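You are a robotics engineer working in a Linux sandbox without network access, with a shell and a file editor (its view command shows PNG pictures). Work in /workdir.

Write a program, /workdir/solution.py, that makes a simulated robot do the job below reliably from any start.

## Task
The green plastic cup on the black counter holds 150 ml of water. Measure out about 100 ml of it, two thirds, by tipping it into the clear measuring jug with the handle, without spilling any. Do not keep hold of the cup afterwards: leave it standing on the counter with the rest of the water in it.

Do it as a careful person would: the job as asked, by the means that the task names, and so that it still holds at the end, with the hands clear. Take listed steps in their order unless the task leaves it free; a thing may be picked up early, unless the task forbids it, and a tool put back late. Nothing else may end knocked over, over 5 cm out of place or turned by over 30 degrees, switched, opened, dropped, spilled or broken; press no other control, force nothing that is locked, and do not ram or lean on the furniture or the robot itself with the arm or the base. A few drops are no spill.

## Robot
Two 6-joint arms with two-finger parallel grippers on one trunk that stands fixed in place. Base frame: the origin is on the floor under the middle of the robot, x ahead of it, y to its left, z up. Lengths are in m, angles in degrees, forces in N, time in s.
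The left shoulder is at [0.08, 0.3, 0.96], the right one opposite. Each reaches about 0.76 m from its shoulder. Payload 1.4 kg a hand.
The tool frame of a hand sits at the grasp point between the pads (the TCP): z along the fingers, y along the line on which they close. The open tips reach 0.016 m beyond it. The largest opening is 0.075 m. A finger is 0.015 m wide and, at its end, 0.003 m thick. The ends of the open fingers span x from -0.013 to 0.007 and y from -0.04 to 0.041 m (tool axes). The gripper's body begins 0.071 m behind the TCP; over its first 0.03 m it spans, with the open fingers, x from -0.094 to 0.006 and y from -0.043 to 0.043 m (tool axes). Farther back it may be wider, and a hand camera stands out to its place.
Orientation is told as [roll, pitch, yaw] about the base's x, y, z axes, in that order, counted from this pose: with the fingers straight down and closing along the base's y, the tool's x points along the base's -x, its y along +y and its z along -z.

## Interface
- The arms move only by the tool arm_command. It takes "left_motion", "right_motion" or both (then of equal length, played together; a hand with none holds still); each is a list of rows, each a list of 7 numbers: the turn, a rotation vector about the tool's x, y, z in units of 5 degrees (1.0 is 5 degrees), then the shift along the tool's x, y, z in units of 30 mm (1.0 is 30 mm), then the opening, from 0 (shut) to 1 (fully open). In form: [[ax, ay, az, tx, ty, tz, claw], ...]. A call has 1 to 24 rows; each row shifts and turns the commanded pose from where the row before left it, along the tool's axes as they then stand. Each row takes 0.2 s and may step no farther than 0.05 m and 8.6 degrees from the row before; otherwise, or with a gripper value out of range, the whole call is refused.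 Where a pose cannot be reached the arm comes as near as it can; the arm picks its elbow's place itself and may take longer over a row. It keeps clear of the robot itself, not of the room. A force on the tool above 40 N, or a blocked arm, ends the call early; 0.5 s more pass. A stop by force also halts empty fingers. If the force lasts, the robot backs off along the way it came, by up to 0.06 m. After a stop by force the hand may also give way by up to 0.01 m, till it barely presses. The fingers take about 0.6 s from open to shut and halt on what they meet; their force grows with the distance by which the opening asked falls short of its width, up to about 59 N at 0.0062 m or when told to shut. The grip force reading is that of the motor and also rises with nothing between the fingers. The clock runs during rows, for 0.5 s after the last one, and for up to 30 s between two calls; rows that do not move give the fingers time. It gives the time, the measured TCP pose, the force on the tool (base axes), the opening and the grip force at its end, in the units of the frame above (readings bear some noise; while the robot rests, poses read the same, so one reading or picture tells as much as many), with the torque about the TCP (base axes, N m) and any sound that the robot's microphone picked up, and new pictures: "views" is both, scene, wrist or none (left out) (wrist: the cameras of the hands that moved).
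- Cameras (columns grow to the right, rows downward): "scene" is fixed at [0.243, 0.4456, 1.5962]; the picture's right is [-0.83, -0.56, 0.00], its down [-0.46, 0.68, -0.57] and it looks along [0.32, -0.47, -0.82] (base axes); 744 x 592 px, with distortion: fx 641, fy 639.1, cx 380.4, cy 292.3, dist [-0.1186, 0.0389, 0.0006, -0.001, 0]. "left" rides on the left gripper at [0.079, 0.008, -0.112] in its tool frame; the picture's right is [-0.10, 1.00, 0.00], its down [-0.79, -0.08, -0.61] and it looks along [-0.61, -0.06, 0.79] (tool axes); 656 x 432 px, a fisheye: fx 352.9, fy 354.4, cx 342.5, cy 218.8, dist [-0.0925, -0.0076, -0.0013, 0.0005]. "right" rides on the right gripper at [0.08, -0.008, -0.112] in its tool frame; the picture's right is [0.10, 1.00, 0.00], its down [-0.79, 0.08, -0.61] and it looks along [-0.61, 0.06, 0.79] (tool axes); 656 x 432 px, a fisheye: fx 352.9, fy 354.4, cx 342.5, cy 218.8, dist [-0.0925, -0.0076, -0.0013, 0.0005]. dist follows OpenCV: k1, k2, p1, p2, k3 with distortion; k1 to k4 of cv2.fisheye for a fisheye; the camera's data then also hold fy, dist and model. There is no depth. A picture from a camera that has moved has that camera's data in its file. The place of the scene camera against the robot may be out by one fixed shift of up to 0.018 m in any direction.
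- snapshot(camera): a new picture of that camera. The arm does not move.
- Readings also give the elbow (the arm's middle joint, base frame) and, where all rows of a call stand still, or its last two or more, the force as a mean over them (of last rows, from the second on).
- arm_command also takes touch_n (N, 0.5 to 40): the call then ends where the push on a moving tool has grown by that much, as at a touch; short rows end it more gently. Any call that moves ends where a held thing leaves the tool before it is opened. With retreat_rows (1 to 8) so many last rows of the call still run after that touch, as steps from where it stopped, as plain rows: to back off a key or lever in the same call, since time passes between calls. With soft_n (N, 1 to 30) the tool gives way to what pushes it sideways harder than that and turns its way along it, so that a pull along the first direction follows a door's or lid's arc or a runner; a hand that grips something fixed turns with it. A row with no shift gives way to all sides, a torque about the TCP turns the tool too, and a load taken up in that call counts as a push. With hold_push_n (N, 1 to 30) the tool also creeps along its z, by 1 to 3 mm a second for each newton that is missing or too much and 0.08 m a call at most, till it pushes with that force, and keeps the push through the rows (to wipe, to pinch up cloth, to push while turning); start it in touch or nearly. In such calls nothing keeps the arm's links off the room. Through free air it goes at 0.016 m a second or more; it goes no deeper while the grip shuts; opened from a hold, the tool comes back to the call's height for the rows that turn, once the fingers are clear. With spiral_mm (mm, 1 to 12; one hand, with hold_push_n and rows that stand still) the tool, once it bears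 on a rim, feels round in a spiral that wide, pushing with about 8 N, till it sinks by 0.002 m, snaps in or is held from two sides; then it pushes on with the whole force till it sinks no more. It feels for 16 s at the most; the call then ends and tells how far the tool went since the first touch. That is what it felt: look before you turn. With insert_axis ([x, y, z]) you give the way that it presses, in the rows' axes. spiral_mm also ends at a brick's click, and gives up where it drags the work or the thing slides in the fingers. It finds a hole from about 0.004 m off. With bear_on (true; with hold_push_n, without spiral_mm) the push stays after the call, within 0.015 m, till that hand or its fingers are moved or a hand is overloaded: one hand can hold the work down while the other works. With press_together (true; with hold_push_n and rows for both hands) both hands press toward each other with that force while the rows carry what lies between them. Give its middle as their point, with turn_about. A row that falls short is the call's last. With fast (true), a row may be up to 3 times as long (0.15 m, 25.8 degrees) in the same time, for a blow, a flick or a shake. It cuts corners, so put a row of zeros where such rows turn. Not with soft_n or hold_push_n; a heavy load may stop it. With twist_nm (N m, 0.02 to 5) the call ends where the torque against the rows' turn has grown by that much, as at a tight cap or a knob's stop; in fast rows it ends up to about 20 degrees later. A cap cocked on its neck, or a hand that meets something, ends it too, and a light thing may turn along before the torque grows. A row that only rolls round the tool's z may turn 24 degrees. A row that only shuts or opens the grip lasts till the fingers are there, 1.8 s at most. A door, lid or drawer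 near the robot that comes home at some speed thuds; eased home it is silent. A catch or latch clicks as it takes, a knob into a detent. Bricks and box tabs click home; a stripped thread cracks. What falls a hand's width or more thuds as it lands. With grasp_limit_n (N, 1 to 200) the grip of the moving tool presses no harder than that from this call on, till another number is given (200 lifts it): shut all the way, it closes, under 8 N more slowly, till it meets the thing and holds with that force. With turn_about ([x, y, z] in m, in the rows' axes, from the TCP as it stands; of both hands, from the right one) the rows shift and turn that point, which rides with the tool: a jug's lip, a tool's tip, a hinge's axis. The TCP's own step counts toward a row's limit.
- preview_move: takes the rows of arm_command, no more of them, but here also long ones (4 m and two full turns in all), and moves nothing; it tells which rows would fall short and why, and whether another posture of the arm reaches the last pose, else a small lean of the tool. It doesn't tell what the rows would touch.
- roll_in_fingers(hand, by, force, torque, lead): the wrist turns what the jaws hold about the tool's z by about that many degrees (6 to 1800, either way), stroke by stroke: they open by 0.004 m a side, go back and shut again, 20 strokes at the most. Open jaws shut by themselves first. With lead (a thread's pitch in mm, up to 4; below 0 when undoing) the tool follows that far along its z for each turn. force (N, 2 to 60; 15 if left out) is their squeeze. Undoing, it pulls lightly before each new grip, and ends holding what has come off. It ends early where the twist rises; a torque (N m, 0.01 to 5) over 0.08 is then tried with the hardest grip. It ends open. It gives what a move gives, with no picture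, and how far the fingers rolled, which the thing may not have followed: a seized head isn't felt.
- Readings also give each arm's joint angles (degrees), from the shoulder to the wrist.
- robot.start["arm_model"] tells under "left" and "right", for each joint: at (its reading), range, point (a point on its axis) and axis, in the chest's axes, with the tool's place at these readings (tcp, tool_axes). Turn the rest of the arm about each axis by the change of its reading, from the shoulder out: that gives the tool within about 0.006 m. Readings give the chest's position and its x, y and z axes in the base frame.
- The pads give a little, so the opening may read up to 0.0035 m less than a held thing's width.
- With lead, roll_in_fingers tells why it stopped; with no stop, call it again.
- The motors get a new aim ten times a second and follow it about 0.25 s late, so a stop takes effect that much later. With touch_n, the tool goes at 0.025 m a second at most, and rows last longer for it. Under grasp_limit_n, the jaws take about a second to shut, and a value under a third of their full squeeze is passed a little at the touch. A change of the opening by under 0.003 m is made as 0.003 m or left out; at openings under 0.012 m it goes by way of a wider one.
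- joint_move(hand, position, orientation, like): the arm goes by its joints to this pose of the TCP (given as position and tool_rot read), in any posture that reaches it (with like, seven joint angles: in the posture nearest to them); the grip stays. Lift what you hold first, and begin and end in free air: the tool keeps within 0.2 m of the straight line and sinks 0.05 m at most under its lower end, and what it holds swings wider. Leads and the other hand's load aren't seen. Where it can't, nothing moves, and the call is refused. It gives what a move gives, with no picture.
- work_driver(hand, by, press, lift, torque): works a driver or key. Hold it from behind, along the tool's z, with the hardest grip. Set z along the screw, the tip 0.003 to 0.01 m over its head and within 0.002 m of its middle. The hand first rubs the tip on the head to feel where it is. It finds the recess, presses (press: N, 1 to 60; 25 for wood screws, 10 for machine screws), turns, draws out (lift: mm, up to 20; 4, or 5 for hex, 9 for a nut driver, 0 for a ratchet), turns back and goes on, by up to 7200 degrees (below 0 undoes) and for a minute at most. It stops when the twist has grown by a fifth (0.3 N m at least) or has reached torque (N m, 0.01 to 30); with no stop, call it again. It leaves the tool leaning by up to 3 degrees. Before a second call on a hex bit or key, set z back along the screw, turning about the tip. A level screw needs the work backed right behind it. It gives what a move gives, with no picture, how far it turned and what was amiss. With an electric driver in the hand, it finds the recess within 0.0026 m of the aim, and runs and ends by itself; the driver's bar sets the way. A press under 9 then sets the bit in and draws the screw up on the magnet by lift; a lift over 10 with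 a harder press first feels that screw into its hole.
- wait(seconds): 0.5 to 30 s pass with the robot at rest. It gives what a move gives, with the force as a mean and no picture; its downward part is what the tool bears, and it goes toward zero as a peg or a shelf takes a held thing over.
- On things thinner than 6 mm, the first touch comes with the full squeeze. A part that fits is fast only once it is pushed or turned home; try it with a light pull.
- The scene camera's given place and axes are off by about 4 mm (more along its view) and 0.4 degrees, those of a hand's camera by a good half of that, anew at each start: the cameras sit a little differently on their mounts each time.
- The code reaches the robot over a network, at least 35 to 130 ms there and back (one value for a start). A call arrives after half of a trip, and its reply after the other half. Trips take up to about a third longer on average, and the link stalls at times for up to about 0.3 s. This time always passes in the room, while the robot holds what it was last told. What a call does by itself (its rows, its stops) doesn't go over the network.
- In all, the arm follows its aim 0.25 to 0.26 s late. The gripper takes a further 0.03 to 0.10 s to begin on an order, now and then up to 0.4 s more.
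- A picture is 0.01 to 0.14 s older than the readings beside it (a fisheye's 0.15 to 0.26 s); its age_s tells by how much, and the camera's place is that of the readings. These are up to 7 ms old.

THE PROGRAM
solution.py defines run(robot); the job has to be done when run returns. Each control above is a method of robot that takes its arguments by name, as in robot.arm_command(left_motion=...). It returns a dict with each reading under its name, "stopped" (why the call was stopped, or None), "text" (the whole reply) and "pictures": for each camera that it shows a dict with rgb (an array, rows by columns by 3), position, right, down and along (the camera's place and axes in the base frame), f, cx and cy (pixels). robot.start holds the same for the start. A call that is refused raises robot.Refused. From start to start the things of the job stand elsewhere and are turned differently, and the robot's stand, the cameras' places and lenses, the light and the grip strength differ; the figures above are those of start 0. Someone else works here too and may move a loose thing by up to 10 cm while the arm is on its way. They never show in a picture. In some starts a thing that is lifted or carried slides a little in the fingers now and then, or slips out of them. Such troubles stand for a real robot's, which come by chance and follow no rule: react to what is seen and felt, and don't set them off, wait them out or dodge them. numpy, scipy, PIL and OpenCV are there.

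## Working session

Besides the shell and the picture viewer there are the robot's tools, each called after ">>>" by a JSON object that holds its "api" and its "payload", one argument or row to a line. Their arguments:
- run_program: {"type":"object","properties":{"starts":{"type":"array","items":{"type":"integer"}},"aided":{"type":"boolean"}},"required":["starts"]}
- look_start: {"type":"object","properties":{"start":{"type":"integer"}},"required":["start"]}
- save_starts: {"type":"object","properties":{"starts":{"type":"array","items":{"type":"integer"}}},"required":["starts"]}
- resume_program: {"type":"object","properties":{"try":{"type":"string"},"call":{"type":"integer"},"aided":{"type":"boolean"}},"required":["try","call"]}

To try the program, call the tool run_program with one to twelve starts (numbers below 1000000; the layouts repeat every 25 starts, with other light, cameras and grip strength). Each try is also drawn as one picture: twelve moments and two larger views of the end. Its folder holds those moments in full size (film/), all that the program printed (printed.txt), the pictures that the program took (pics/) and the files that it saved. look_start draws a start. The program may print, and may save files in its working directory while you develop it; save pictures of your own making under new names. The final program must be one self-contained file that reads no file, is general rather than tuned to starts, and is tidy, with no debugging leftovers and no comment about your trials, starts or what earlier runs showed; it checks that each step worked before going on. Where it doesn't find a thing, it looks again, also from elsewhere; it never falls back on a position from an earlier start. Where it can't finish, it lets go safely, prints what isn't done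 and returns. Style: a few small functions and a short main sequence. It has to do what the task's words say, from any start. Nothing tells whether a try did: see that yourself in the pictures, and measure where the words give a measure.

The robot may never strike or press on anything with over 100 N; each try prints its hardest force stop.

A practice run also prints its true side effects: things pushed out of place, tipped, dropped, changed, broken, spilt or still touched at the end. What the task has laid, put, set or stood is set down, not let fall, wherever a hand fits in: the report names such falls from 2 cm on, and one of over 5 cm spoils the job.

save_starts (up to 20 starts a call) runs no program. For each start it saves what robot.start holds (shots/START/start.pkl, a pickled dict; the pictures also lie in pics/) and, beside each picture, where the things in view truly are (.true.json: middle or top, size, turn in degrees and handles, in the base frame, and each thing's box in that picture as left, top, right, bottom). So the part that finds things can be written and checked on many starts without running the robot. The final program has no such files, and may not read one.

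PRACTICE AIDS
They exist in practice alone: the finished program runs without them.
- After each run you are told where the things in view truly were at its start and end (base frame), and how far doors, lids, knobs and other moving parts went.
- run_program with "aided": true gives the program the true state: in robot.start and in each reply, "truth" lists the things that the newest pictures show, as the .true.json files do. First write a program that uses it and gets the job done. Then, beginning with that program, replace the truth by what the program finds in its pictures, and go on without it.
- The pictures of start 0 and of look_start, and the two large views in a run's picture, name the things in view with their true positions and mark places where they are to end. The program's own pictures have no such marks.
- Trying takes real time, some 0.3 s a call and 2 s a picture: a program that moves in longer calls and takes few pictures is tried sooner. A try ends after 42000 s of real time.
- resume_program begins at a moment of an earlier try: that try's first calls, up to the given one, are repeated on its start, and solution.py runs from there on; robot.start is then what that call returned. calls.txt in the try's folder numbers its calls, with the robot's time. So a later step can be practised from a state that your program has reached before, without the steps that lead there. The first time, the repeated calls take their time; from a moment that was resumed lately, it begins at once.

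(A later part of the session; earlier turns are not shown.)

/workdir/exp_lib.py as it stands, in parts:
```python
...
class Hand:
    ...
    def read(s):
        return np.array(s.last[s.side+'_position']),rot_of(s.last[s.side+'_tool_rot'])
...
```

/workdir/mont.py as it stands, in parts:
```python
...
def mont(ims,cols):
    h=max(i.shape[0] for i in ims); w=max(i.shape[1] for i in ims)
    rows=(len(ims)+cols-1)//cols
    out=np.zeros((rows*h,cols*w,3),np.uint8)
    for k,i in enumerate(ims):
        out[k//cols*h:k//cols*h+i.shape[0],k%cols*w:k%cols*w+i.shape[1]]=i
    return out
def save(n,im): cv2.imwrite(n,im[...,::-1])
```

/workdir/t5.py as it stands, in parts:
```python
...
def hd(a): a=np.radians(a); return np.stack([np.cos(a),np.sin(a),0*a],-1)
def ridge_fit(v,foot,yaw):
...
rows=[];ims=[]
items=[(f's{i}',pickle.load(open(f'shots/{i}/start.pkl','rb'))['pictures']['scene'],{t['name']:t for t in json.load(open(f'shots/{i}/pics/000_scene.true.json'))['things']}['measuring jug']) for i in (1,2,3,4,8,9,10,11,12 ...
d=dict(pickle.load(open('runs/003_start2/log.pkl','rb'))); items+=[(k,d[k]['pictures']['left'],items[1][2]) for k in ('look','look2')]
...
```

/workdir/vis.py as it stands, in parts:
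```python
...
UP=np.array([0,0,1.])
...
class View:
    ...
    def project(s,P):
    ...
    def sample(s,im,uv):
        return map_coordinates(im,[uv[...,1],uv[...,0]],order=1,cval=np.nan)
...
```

View /workdir/v/a.png

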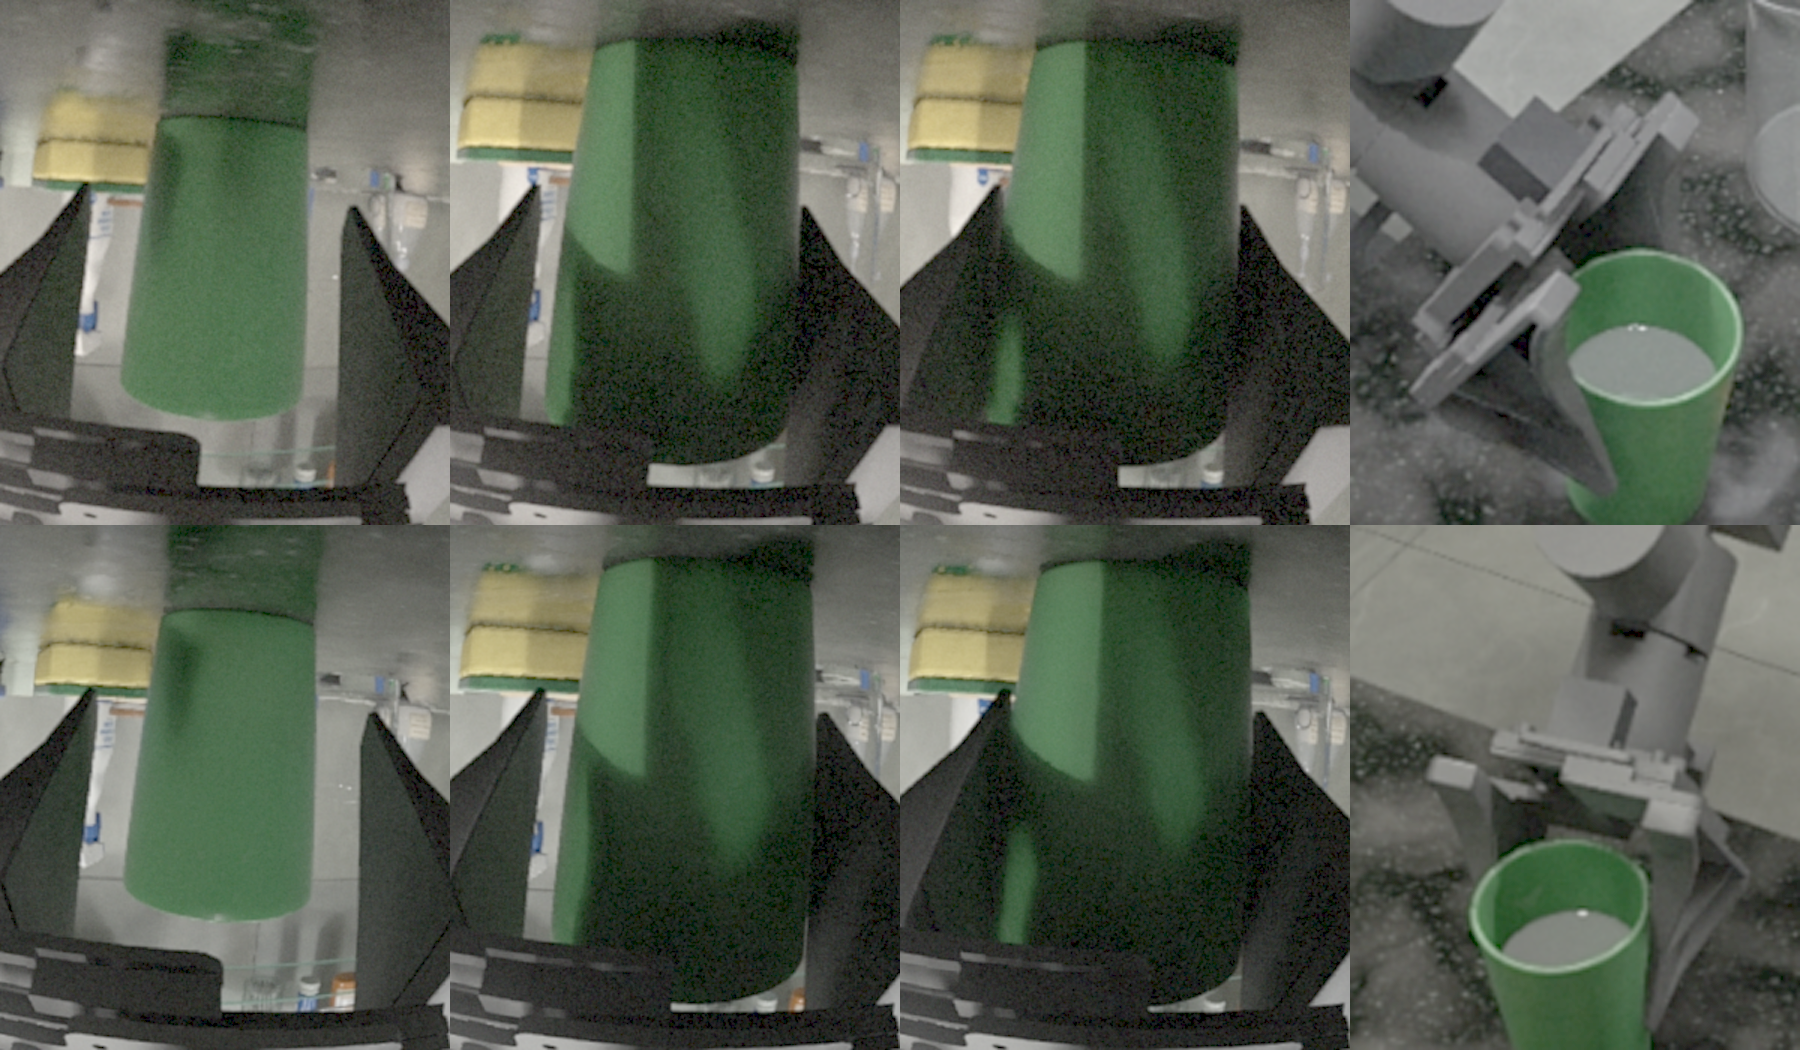

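```bash
cd /workdir && cat > t7.py <<'E'
src=open('t5.py').read(); exec(src[:src.index('rows=[]')])
d=dict(pickle.load(open('runs/004_start2/log.pkl','rb'))); e=dict(pickle.load(open('runs/005_start27/log.pkl','rb')))
out=[]
for D,keys,yaw,c in ((d,['L45','L58','L62','L66','L70','L74','Lend'],69,[0.599,-0.007]),(e,['left46_e','left56_e','left62_e','left70_e','Lend'],71,[0.599,-0.01])):
    v=View(D[keys[0]]['pictures']['left']); foot=np.array([*c,0.744])-0.0135*hd(yaw)
    x,b=ridge_fit(v,foot,yaw); print((x[:3]*1000).round(),np.degrees(x[3:5]).round(1),x[5:],b)
    R=Rot.from_rotvec([x[3],x[4],0]).as_matrix(); F=foot+x[:3]; az=np.degrees(np.arctan2(*(v.eye-F)[1::-1]))
    plot=np.zeros((400,1000,3),np.uint8); strips=[]
    for n,k in enumerate(keys):
        v=View(D[k]['pictures']['left']); zs=np.arange(-0.012,0.038,0.00025); row=[]
        for h,a0 in enumerate((0,180)):
            P=F+((0.049+0.07*zs)[:,None,None]*hd(az+a0+np.linspace(-55,55,100))+zs[:,None,None]*UP)@R.T
            S=np.nan_to_num(v.sample(v.grey,v.project(P))); row.append(S[::-1]); pr=np.median(S,1)
            col=[(255,255,255),(255,80,80),(255,180,0),(200,255,0),(0,255,120),(0,200,255),(200,100,255)][n]
            cv2.polylines(plot,[np.c_[h*500+(zs+0.012)*10000,400-(pr-15)*4].astype(np.int32)],False,col,1,cv2.LINE_AA)
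            for t in range(-10,40,5): cv2.line(plot,(h*500+(t+12)*10,390 if t else 370),(h*500+(t+12)*10,400),(255,255,255))
        strips.append(np.vstack(row))
    S=np.clip(np.hstack(strips)*2.5,0,255).astype(np.uint8); out.append(np.hstack([plot,np.dstack([S]*3)]))
save('v/a.png',mont(out,1))
E
python3 t7.py
```

```text
[  4. -21.  14.] [-1.5 -2.9] [0.05962318 0.04892658] [(np.float32(0.1659423), -13, 19), (np.float32(5.3166656), -7, 21)]
[  6. -14.  12.] [-0.3 -4.6] [0.05911542 0.04884679] [(np.float32(-0.7046018), -19, 16), (np.float32(6.1582413), -2, 17)]
```

View /workdir/v/a.png

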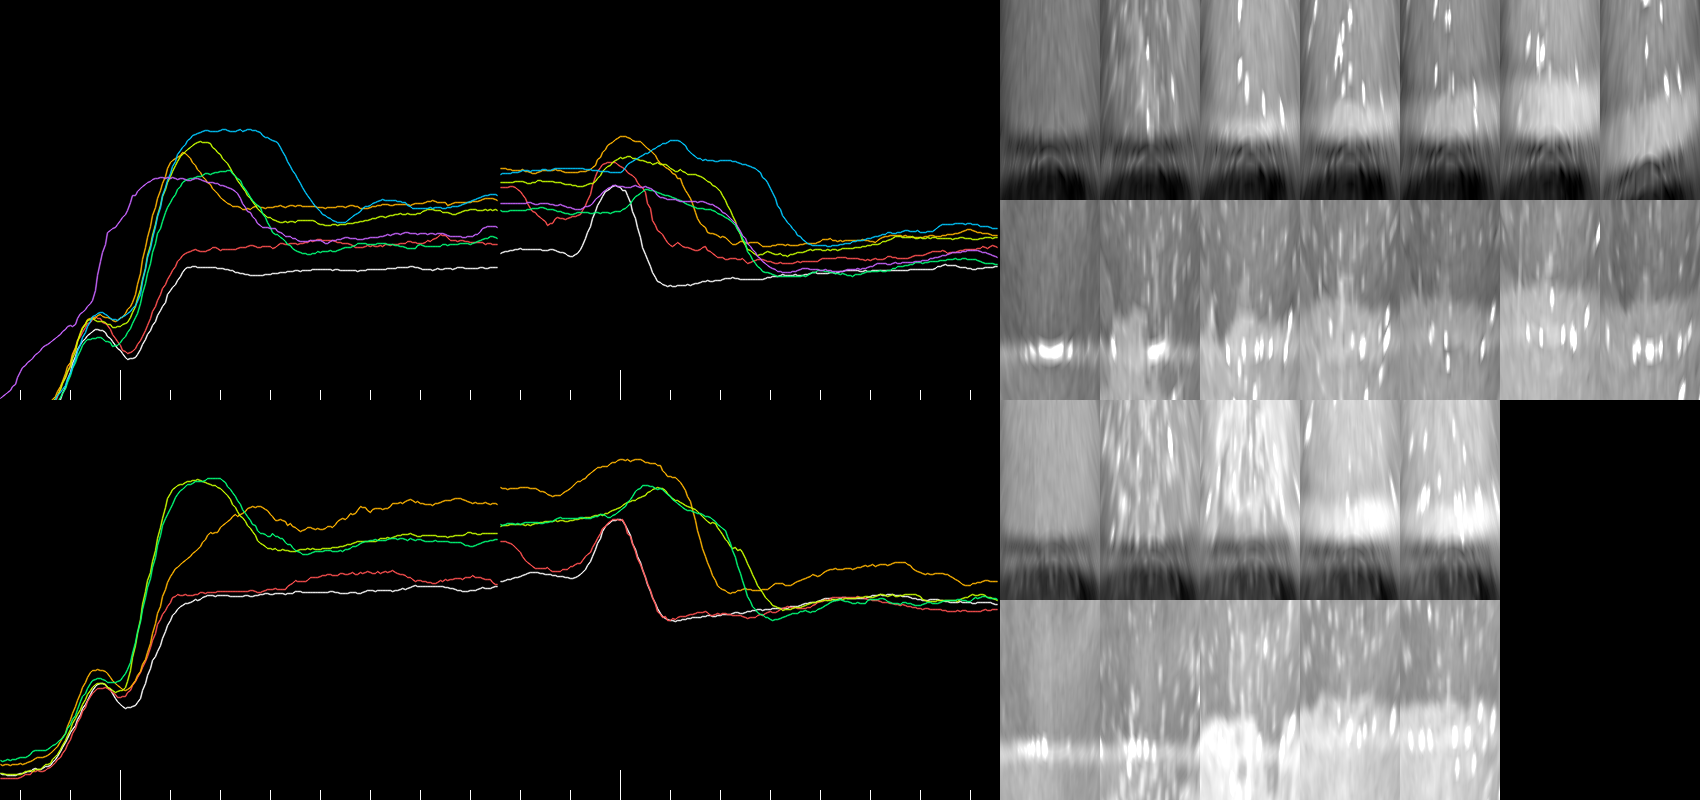

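```bash
cd /workdir && mkdir -p src && cat > src/a_head.py <<'E'
"""Measure out two thirds of the water in the green cup into the measuring jug.

One hand takes the cup from the side and tips it briskly, as a slow trickle would
run down the cup's wall. The other hand's camera watches: it sets the cup's lip
over the jug, and gauges the water that is left.
Lengths are in m, angles in degrees, volumes in ml; poses are 4 x 4 matrices.
"""
from collections import namedtuple
from itertools import product

import numpy as np
from scipy.ndimage import gaussian_filter, gaussian_filter1d, map_coordinates, maximum_filter
from scipy.optimize import least_squares
from scipy.spatial.transform import Rotation

AHEAD, LEFT, UP = np.eye(3)
FINGERS_DOWN = np.diag([-1.0, 1.0, -1.0])

COUNTER = 0.744                                   # rough height, where searches begin
CUP_FOOT, CUP_RIM, CUP_HEIGHT = 0.029, 0.037, 0.100   # outer radii and height
CUP_WALL, CUP_FLOOR = 0.002, 0.003
JUG_FOOT, JUG_RIM, JUG_HEIGHT = 0.049, 0.059, 0.145
JUG_FLOOR, JUG_SPOUT, JUG_HANDLE = 0.003, 0.072, 0.100
FULL, WANTED = 150.0, 100.0

Thing = namedtuple("Thing", "foot axis quality")


class Trouble(Exception):
    """A step did not work out."""


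# ---------------------------------------------------------------- geometry

def unit(v):
    return v / (np.linalg.norm(v, axis=-1, keepdims=True) + 1e-12)


def heading(azimuth):
    a = np.radians(azimuth)
    return np.stack([np.cos(a), np.sin(a), 0 * a], -1)


def bearing(v):
    return np.degrees(np.arctan2(v[..., 1], v[..., 0]))


def angle(a, b):
    return np.degrees(np.arccos(np.clip((unit(a) * unit(b)).sum(-1), -1, 1)))


def turn(axis, degrees):
    return Rotation.from_rotvec(np.multiply.outer(degrees, axis), degrees=True).as_matrix()


def align(a, b):
    """The least rotation that takes direction a to direction b."""
    return turn(unit(np.cross(a, b)), angle(a, b))


def frame(rot, place):
    pose = np.zeros(np.broadcast_shapes(np.shape(rot)[:-2], np.shape(place)[:-1]) + (4, 4))
    pose[..., :3, :3], pose[..., :3, 3], pose[..., 3, 3] = rot, place, 1
    return pose


def shifted(pose, by):
    return frame(pose[..., :3, :3], pose[..., :3, 3] + by)


def carried(pose, points):
    """Points given in a pose's axes, in the base frame."""
    return points @ np.swapaxes(pose[..., :3, :3], -1, -2) + pose[..., None, :3, 3]


def grid(*axes):
    return np.stack(np.meshgrid(*axes, indexing="ij"), -1)


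def around(reach, step):
    return np.arange(-round(reach / step), round(reach / step) + 1) * step


def ring(centre, axis, radius, count):
    circle = heading(np.arange(count) * 360 / count) @ align(UP, axis).T
    return centre[..., None, :] + radius * circle


E
cat > src/b_see.py <<'E'
# ---------------------------------------------------------------- seeing

class View:
    """A picture and its camera."""

    def __init__(self, picture):
        self.eye = np.array(picture["position"], float)
        self.axes = Rotation.from_matrix([picture[k] for k in ("right", "down", "along")]).as_matrix()
        self.focal = np.array([picture["f"], picture["fy"]])
        self.centre = np.array([picture["cx"], picture["cy"]])
        self.dist, self.on_hand = picture["dist"], picture["model"] == "fisheye"
        rgb = gaussian_filter(picture["rgb"].astype(np.float32), (0.6, 0.6, 0))
        lit = rgb[(rgb.min(2) > 25) & (rgb.max(2) < 230)]
        rgb /= np.median(lit / lit[:, 1:2], 0)                   # the room is mostly grey
        light = 255 * (rgb / 255) ** 2
        self.grey = rgb.mean(2)
        self.tint = np.clip((rgb[..., 1] - rgb[..., ::2].max(2)) / (self.grey + 8), 0, 0.4) / 0.4
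        self.green = np.maximum(light[..., 1] - light[..., ::2].max(2), 0)
        self.pale = light[..., ::2].mean(2)

    def project(self, points):
        x, y, z = np.moveaxis((points - self.eye) @ self.axes.T, -1, 0)
        k = self.dist
        if self.on_hand:
            r = np.hypot(x, y) + 1e-9
            t = np.minimum(np.arctan2(r, z), 1.5)
            gain = t * np.polyval([*k[::-1], 1], t * t) / r
            u, v = x * gain, y * gain
        else:
            x, y = x / np.maximum(z, 1e-3), y / np.maximum(z, 1e-3)
            r2 = np.minimum(x * x + y * y, 1.5)
            gain = np.polyval([k[4], k[1], k[0], 1], r2)
            u = x * gain + 2 * k[2] * x * y + k[3] * (r2 + 2 * x * x)
            v = y * gain + 2 * k[3] * x * y + k[2] * (r2 + 2 * y * y)
        return np.stack([u, v], -1) * self.focal + self.centre

    def at(self, channel, points):
        return sample(channel, self.project(points))


def sample(channel, pixels):
    return map_coordinates(channel, [pixels[..., 1], pixels[..., 0]], order=1, mode="nearest")


def cup_outline(eye, foot, axis, grow=0.0, count=24):
    """The cup's silhouette as seen from eye, in four pieces: side, rim, side, foot."""
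    sight = eye - foot
    above = (sight @ axis)[..., None]
    near = sight - above * axis
    flare = (CUP_RIM - CUP_FOOT) / CUP_HEIGHT
    edge = np.arccos(np.clip((CUP_FOOT + flare * above) / np.linalg.norm(near, axis=-1, keepdims=True), -1, 1))
    t = (np.arange(count) + 0.5) / count
    front, back = edge * (1 - 2 * t), edge + 2 * (np.pi - edge) * t
    arcs = np.stack([edge + 0 * t, np.where(above > CUP_HEIGHT, back, front),
                     -edge + 0 * t, np.where(above > 0, -front, -back)], -2)[..., None]
    rise = np.array([t, 1 + 0 * t, 1 - t, 0 * t])[..., None]
    near = unit(near)[..., None, None, :]
    outward = np.cos(arcs) * near + np.sin(arcs) * np.cross(axis, near)
    return (foot[..., None, None, :] + (rise * (CUP_HEIGHT + 2 * grow) - grow) * axis
            + (CUP_FOOT + grow + flare * CUP_HEIGHT * rise) * outward)


def jug_rings(foot, axis, count=60):
    """The jug's rim, a thin bright line, and its floor, a pale disc."""
    return np.stack([ring(foot + JUG_HEIGHT * axis, axis, JUG_RIM, count),
                     ring(foot + JUG_FLOOR * axis, axis, JUG_FOOT, count)], -3)


def snap(channel, pixels, outward, reach, order):
    """Moves pixels along their normals to a falling step (order 1) or a bright line (order 2)."""
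    s = around(reach + 4, 0.5)
    profile = sample(channel, pixels[:, None] + s[:, None] * outward[:, None])
    response = -2 ** order * gaussian_filter1d(profile, 2, order=order)[:, 7:-7]
    rows, peak = np.arange(len(pixels)), response[:, 1:-1].argmax(1) + 1
    before, top, after = (response[rows, peak + i] for i in (-1, 0, 1))
    fine = np.clip(0.5 * (before - after) / np.minimum(before - 2 * top + after, -1e-9), -1, 1)
    return pixels + (s[7:-7][peak] + 0.5 * fine)[:, None] * outward, top


def normals(pixels, inside):
    """Outward normals of curves in a picture."""
    along = unit(np.gradient(pixels, axis=-2))
    across = along[..., ::-1] * [1, -1]
    return across * np.sign(((pixels - inside) * across).sum((-1, -2), keepdims=True))


def fit(view, curves, measure, foot, axis, reaches, lean):
    """Fits a round thing's curves to the picture. Its axis may be about lean degrees off the given one."""
    doubt = np.array([0.02, 0.02, 0.02, np.radians(lean), np.radians(lean)])
    sideways = align(UP, axis)[:, :2]

    def pose(x):
        return foot + x[:3] * doubt[:3], unit(axis + sideways @ (x[3:] * doubt[3:]))

    def misses(x):
        return ((view.project(curves(*pose(x))).reshape(-1, 2) - found) * outward).sum(1)

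    x = np.zeros(5)
    for reach in reaches:
        found, outward, seen = measure(view.project(curves(*pose(x))), reach)
        x = least_squares(lambda x: np.r_[seen * misses(x), 0.5 * x], x, loss="cauchy",
                          f_scale=max(0.5, reach / 4), max_nfev=15).x
    return Thing(*pose(x), np.mean(seen & (abs(misses(x)) < 1)))


def fit_cup(view, foot, axis, lean):
    def measure(pixels, reach):
        outward = normals(pixels, pixels.mean((0, 1))).reshape(-1, 2)
        found, _ = snap(view.tint if reach > 3 else view.green, pixels.reshape(-1, 2), outward, reach, 1)
        drop = sample(view.tint, found - 2.5 * outward) - sample(view.tint, found + 2.5 * outward)
        return found, outward, drop > 0.15

    size = 0.01 * view.focal[0] / np.linalg.norm(foot + CUP_HEIGHT / 2 * axis - view.eye)
    return fit(view, lambda f, a: cup_outline(view.eye, f, a), measure, foot, axis,
               (round(size) + 2, round(size / 2) + 2, 4, 2, 2), lean)


def fit_jug(view, foot, axis, lean):
    def measure(pixels, reach):
        outward = normals(pixels, pixels.mean(1, keepdims=True))
        rim, bright = snap(view.grey, pixels[0], outward[0], reach, 2)
        floor, step = snap(view.grey, pixels[1], outward[1], reach + 1, 1)
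        return np.r_[rim, floor], outward.reshape(-1, 2), np.r_[bright > 1.0, step > 1.2]

    return fit(view, jug_rings, measure, foot, axis, (4, 3, 2, 2), lean)


def peaks(places, scores, count):
    top = (scores == maximum_filter(scores, 7)) & (scores > 0)
    return places[top][np.argsort(-scores[top])[:count]]


def counter_places(height, step):
    return grid(np.arange(0.36, 0.86, step), np.arange(-0.46, 0.46, step), [height])


def find_cup(view, places, axis=UP):
    """The cup in a picture, looked for with its foot at these places; None if it does not show."""
    inner, outer = (view.at(view.tint, cup_outline(view.eye, places, axis, grow, 8)) for grow in (-0.005, 0.007))
    scores = (inner - outer).mean((-1, -2))
    fits = [fit_cup(view, foot, axis, 4 if view.on_hand else 0.5) for foot in peaks(places, scores - 0.15, 3)]
    return max((cup for cup in fits if cup.quality > 0.5), key=lambda cup: cup.quality, default=None)


def find_jug(view, places):
    """The jug in a picture: a pale disc with a rim above it; None if it does not show."""
    inner, outer = (view.at(view.grey, ring(places, UP, JUG_FOOT + grow, 24)) for grow in (-0.007, 0.007))
    scores = np.clip((inner - outer) / (outer + 20), -0.15, 0.15).mean(-1)
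    play = 0.021 if view.on_hand else 0.009
    nudges = grid(around(play, 0.0015), around(play, 0.0015), [0.0]).reshape(-1, 3)
    guesses = []
    for foot, nearer in product(peaks(places, scores, 6), around(0.08 if view.on_hand else 0.02, 0.02)):
        foot = foot + nearer * (view.eye - foot)
        tops = foot + JUG_HEIGHT * UP + nudges
        rim = view.project(ring(tops, UP, JUG_RIM, 40))
        outward = 2 * normals(rim[0], rim[0].mean(0))
        beside = (sample(view.grey, rim - outward) + sample(view.grey, rim + outward)) / 2
        shine = np.clip(sample(view.grey, rim) - beside, -5, 5).mean(1)
        guesses.append((shine.max(), foot, tops[shine.argmax()]))
    guesses.sort(key=lambda guess: -guess[0])
    fits = [fit_jug(view, top - JUG_HEIGHT * unit(top - foot), unit(top - foot), 10) for _, foot, top in guesses[:3]]
    return max((jug for jug in fits if jug.quality > 0.5 and angle(jug.axis, UP) < 12),
               key=lambda jug: jug.quality, default=None)


def inner_radius(height):
    return CUP_FOOT - CUP_WALL + (CUP_RIM - CUP_FOOT) * height / CUP_HEIGHT


def volume_below(level, tilt):
    """What the tilted cup holds below a level, counted upward from the middle of its foot."""
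    heights = np.linspace(CUP_FLOOR, CUP_HEIGHT, 200)
    radii, t = inner_radius(heights), np.radians(max(tilt, 0.1))
    chord = np.clip((heights * np.cos(t) - level) / np.sin(t) / radii, -1, 1)
    areas = radii ** 2 * (np.arccos(chord) - chord * np.sqrt(1 - chord ** 2))
    return 1e6 * areas.mean() * (CUP_HEIGHT - CUP_FLOOR)


def gauge(view, cup, up):
    """The water in the cup, from where its pale surface meets the green inside; None if that does not show."""
    rot = align(UP, cup.axis)
    eye = (view.eye - cup.foot) @ rot
    mouth = grid(around(CUP_RIM, 0.0003), around(CUP_RIM, 0.0003), [CUP_HEIGHT]).reshape(-1, 3)
    mouth = mouth[np.hypot(*mouth.T[:2]) < CUP_RIM - CUP_WALL - 0.003]
    ray = (mouth - eye) / (eye[2] - CUP_HEIGHT)                   # its step for each metre down the cup
    rim, flare = inner_radius(CUP_HEIGHT), (CUP_RIM - CUP_FOOT) / CUP_HEIGHT
    a = (ray[:, :2] ** 2).sum(1) - flare ** 2
    b = (ray[:, :2] * mouth[:, :2]).sum(1) + rim * flare
    c = (mouth[:, :2] ** 2).sum(1) - rim ** 2
    depth = np.minimum(-c / (b + np.sqrt(np.maximum(b * b - a * c, 0))), CUP_HEIGHT - CUP_FLOOR)
    levels = (mouth + depth[:, None] * ray) @ rot.T @ up          # where each line of sight ends
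    pale = view.at(view.pale, cup.foot + mouth @ rot.T)
    steps = np.arange(np.percentile(levels, 2), np.percentile(levels, 98), 0.00025)
    profile = np.array([np.percentile(pale[abs(levels - level) < 0.0006], 60) for level in steps])
    edge = gaussian_filter1d(profile, 4, order=1).argmin()
    if not 8 <= edge < len(steps) - 8 or profile[max(edge - 12, 0)] < 1.5 * profile[edge:edge + 20].min():
        return None
    return volume_below(steps[edge], angle(cup.axis, up))


E
cat > t8.py <<'E'
import pickle,json,time,sys
exec(open('src/a_head.py').read()+open('src/b_see.py').read())
for i in range(40):
    s=pickle.load(open(f'shots/{i}/start.pkl','rb')); v=View(s['pictures']['scene'])
    T={}
    for c in ('scene','left','right'):
        for t in json.load(open(f'shots/{i}/pics/000_{c}.true.json'))['things']: T.setdefault(t['name'],t)
    c=np.array(T['plastic cup']['centre'])-0.05*UP; j=T['measuring jug']; jf=np.array(j['centre'])-0.0135*heading(j['yaw']); jf[2]=0.744
    t0=time.time(); cup=find_cup(v,counter_places(COUNTER,0.01)); t1=time.time(); jug=find_jug(v,counter_places(COUNTER,0.006)); t2=time.time()
    f=lambda th,t:'none' if th is None else f'{((th.foot-t)*1000).round().astype(int)} {np.degrees(th.axis[:2]).round(1)} q{th.quality:.2f}'
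    free=cup and fit_cup(v,cup.foot,UP,5); g=free and gauge(v,free,UP)
    print(i,'cup',f(cup,c),'free',free and np.degrees(free.axis[:2]).round(1),'ml',g and round(g),'jug',f(jug,jf),f'{t1-t0:.1f} {t2-t1:.1f}')
E
python3 t8.py
```

```text
0 cup [13  6 -2] [-0.5 -0. ] q0.95 free [-0.6  0.1] ml 151 jug none 0.2 0.3
1 cup [  9   6 -10] [-0.5 -0.4] q0.76 free [-2.5 -2.1] ml 145 jug [-6 -4  8] [-0.5 -0.7] q0.83 0.2 0.2
2 cup [6 4 5] [ 0.3 -0.5] q0.95 free [ 0.5 -0.8] ml 153 jug [5 6 3] [-0.4 -0.5] q0.78 0.2 0.2
3 cup [ 6 -3  4] [ 0.8 -0.2] q0.93 free [ 1.  -0.3] ml 151 jug [ 6  0 -1] [-0.1 -0.1] q0.79 0.2 0.2
4 cup [ 16  14 -33] [3.9 0.1] q0.68 free [4.5 0.2] ml None jug [0 8 3] [-0.1 -0.4] q0.85 0.2 0.2
5 cup [-10  -4   4] [0.2 1.1] q0.96 free [0.5 2.2] ml 152 jug [-10  -2   3] [ 0.2 -0. ] q0.74 0.2 0.2
6 cup [ 17 -20  -4] [-0.2 -0.3] q0.97 free [ 0.3 -1.5] ml 149 jug [10 -8  9] [-0.7  0.4] q0.78 0.2 0.2
7 cup [  2 -12 -10] [-0.1 -0.1] q0.93 free [ 0.2 -0.8] ml 148 jug none 0.2 0.3
8 cup [-5  9  8] [-0.2 -1.1] q0.86 free [-0.2 -1.1] ml 152 jug [-4 14 -1] [-0.1 -0.4] q0.71 0.2 0.2
9 cup [9 9 4] [-0.3 -0.7] q0.95 free [-0.3 -0.8] ml 152 jug [10 11  1] [-0.2 -0.6] q0.81 0.2 0.2
10 cup [ 5 -6 14] [-0.  -1.1] q0.68 free [-0.  -1.3] ml 152 jug [4 1 3] [-0.3 -0.3] q0.78 0.1 0.2
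11 cup [  8 -11   4] [-0.   0.5] q0.98 free [1.6 3.5] ml 149 jug [  3 -14  -1] [-0.5  0.2] q0.83 0.1 0.2
12 cup [ 0 -8 13] [-0.1 -1. ] q0.90 free [-0.  -1.2] ml 58 jug [-1 -3 10] [-0.2 -0.7] q0.84 0.2 0.2
13 cup [ 1 19 -2] [-0.  -0.5] q0.96 free [ 0.1 -0.6] ml 63 jug [ 2 22  1] [ 0.1 -1. ] q0.83 0.2 0.2
14 cup [ 1 -8  3] [0.1 1.7] q0.98 free [0.4 2.3] ml 151 jug [ -5 -11  -6] [ 1.3 -0. ] q0.56 0.2 0.3
15 cup [16 -5 -7] [-0.1 -0. ] q0.94 free [-0.1  0. ] ml 151 jug none 0.2 0.3
16 cup [-20  -3   3] [1.1 1.2] q0.97 free [1.4 1.5] ml 153 jug [-20   1   3] [ 0.5 -0.1] q0.68 0.2 0.3
17 cup [ 1 -1  0] [ 0.8 -1.3] q0.93 free [ 1.1 -1.7] ml 151 jug [-1  5 -8] [-0.3 -0.1] q0.83 0.1 0.2
18 cup [  5 -10   9] [0.8 1.5] q0.97 free [1.3 2.1] ml 153 jug [  1 -13   5] [-0.1  0.2] q0.81 0.2 0.2
19 cup [-3 -6 -3] [0.2 0.5] q0.97 free [0.3 0.9] ml 152 jug none 0.2 0.3
20 cup [ 1 -2  2] [-0.2  1.3] q0.98 free [-0.1  1.6] ml 153 jug [   1 -384  -39] [-1.1 -2.1] q0.57 0.2 0.3
21 cup [ 4 -5  2] [-0.7  0.2] q0.95 free [-1.1  0.9] ml 151 jug none 0.1 0.3
22 cup [ 1 28 -9] [ 0.3 -0.4] q0.95 free [ 0.4 -0.6] ml None jug [-5 22 10] [-0.3 -0.9] q0.83 0.2 0.2
23 cup [-4 19 -8] [ 0.2 -0.2] q0.93 free [ 0.3 -0.5] ml None jug [-9 12  5] [-0.2 -1.7] q0.87 0.1 0.2
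24 cup [4 2 8] [0.6 0.2] q0.89 free [0.7 0.3] ml 149 jug none 0.2 0.3
25 cup [  0 -16   3] [0.1 2.1] q0.98 free [0.3 2.8] ml 153 jug [  0 -13   1] [0.1 0. ] q0.67 0.1 0.2
26 cup [2 7 0] [ 0.4 -0.5] q0.98 free [ 0.7 -0.9] ml 153 jug [ 1  9 -1] [ 0.2 -0.1] q0.82 0.2 0.2
27 cup [-6  5  4] [1.1 1.1] q0.94 free [1.3 1.3] ml 151 jug [-7  4  0] [-0.3  0. ] q0.68 0.2 0.2
28 cup [-5 -8  3] [0.2 1.6] q0.97 free [0.3 2.2] ml 153 jug none 0.2 0.3
29 cup [13 -4 -1] [ 0.2 -0.3] q0.81 free [ 0.4 -0.4] ml 154 jug [ 9 -3  6] [-0.5 -0.5] q0.88 0.2 0.2
30 cup [ -4 -11   9] [0.4 0.4] q0.97 free [1.  1.7] ml 152 jug [-2 -9  9] [0.2 0.3] q0.74 0.2 0.2
31 cup [-9  0  8] [ 1.3 -1.6] q0.92 free [ 1.5 -1.9] ml 151 jug [-13   5  -4] [0.3 0. ] q0.79 0.2 0.2
32 cup [  3 -11   3] [0.9 1.6] q0.92 free [1.1 1.9] ml 152 jug [ -93 -399  -68] [-1.6 -3.1] q0.54 0.2 0.3
33 cup [-4 11 10] [ 0.2 -1.2] q0.97 free [ 0.4 -1.5] ml 153 jug [-2 17  9] [-0.2 -0.8] q0.86 0.2 0.2
34 cup [ 5 -6  2] [-0.2  1.3] q0.98 free [-0.1  1.7] ml 153 jug none 0.2 0.3
35 cup [ 5  2 16] [1.3 1.9] q0.97 free [1.7 2.4] ml 151 jug [ 2  2 11] [ 0.3 -0.1] q0.70 0.2 0.2
36 cup [  2 -13   1] [-0.3 -0. ] q0.91 free [-0.5  0.2] ml 153 jug [-1 -3 10] [-0.4 -0.4] q0.80 0.2 0.2
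37 cup [ 9  6 14] [1.  2.5] q0.95 free [1.4 3.2] ml 150 jug none 0.2 0.3
38 cup [5 1 2] [-0.   0.9] q0.98 free [0.  1.4] ml 153 jug [ 4  2 -2] [1.1 0.1] q0.64 0.2 0.2
39 cup [10  1 -9] [-0.6  0. ] q0.96 free [-0.7  0.3] ml 150 jug none 0.2 0.2
```

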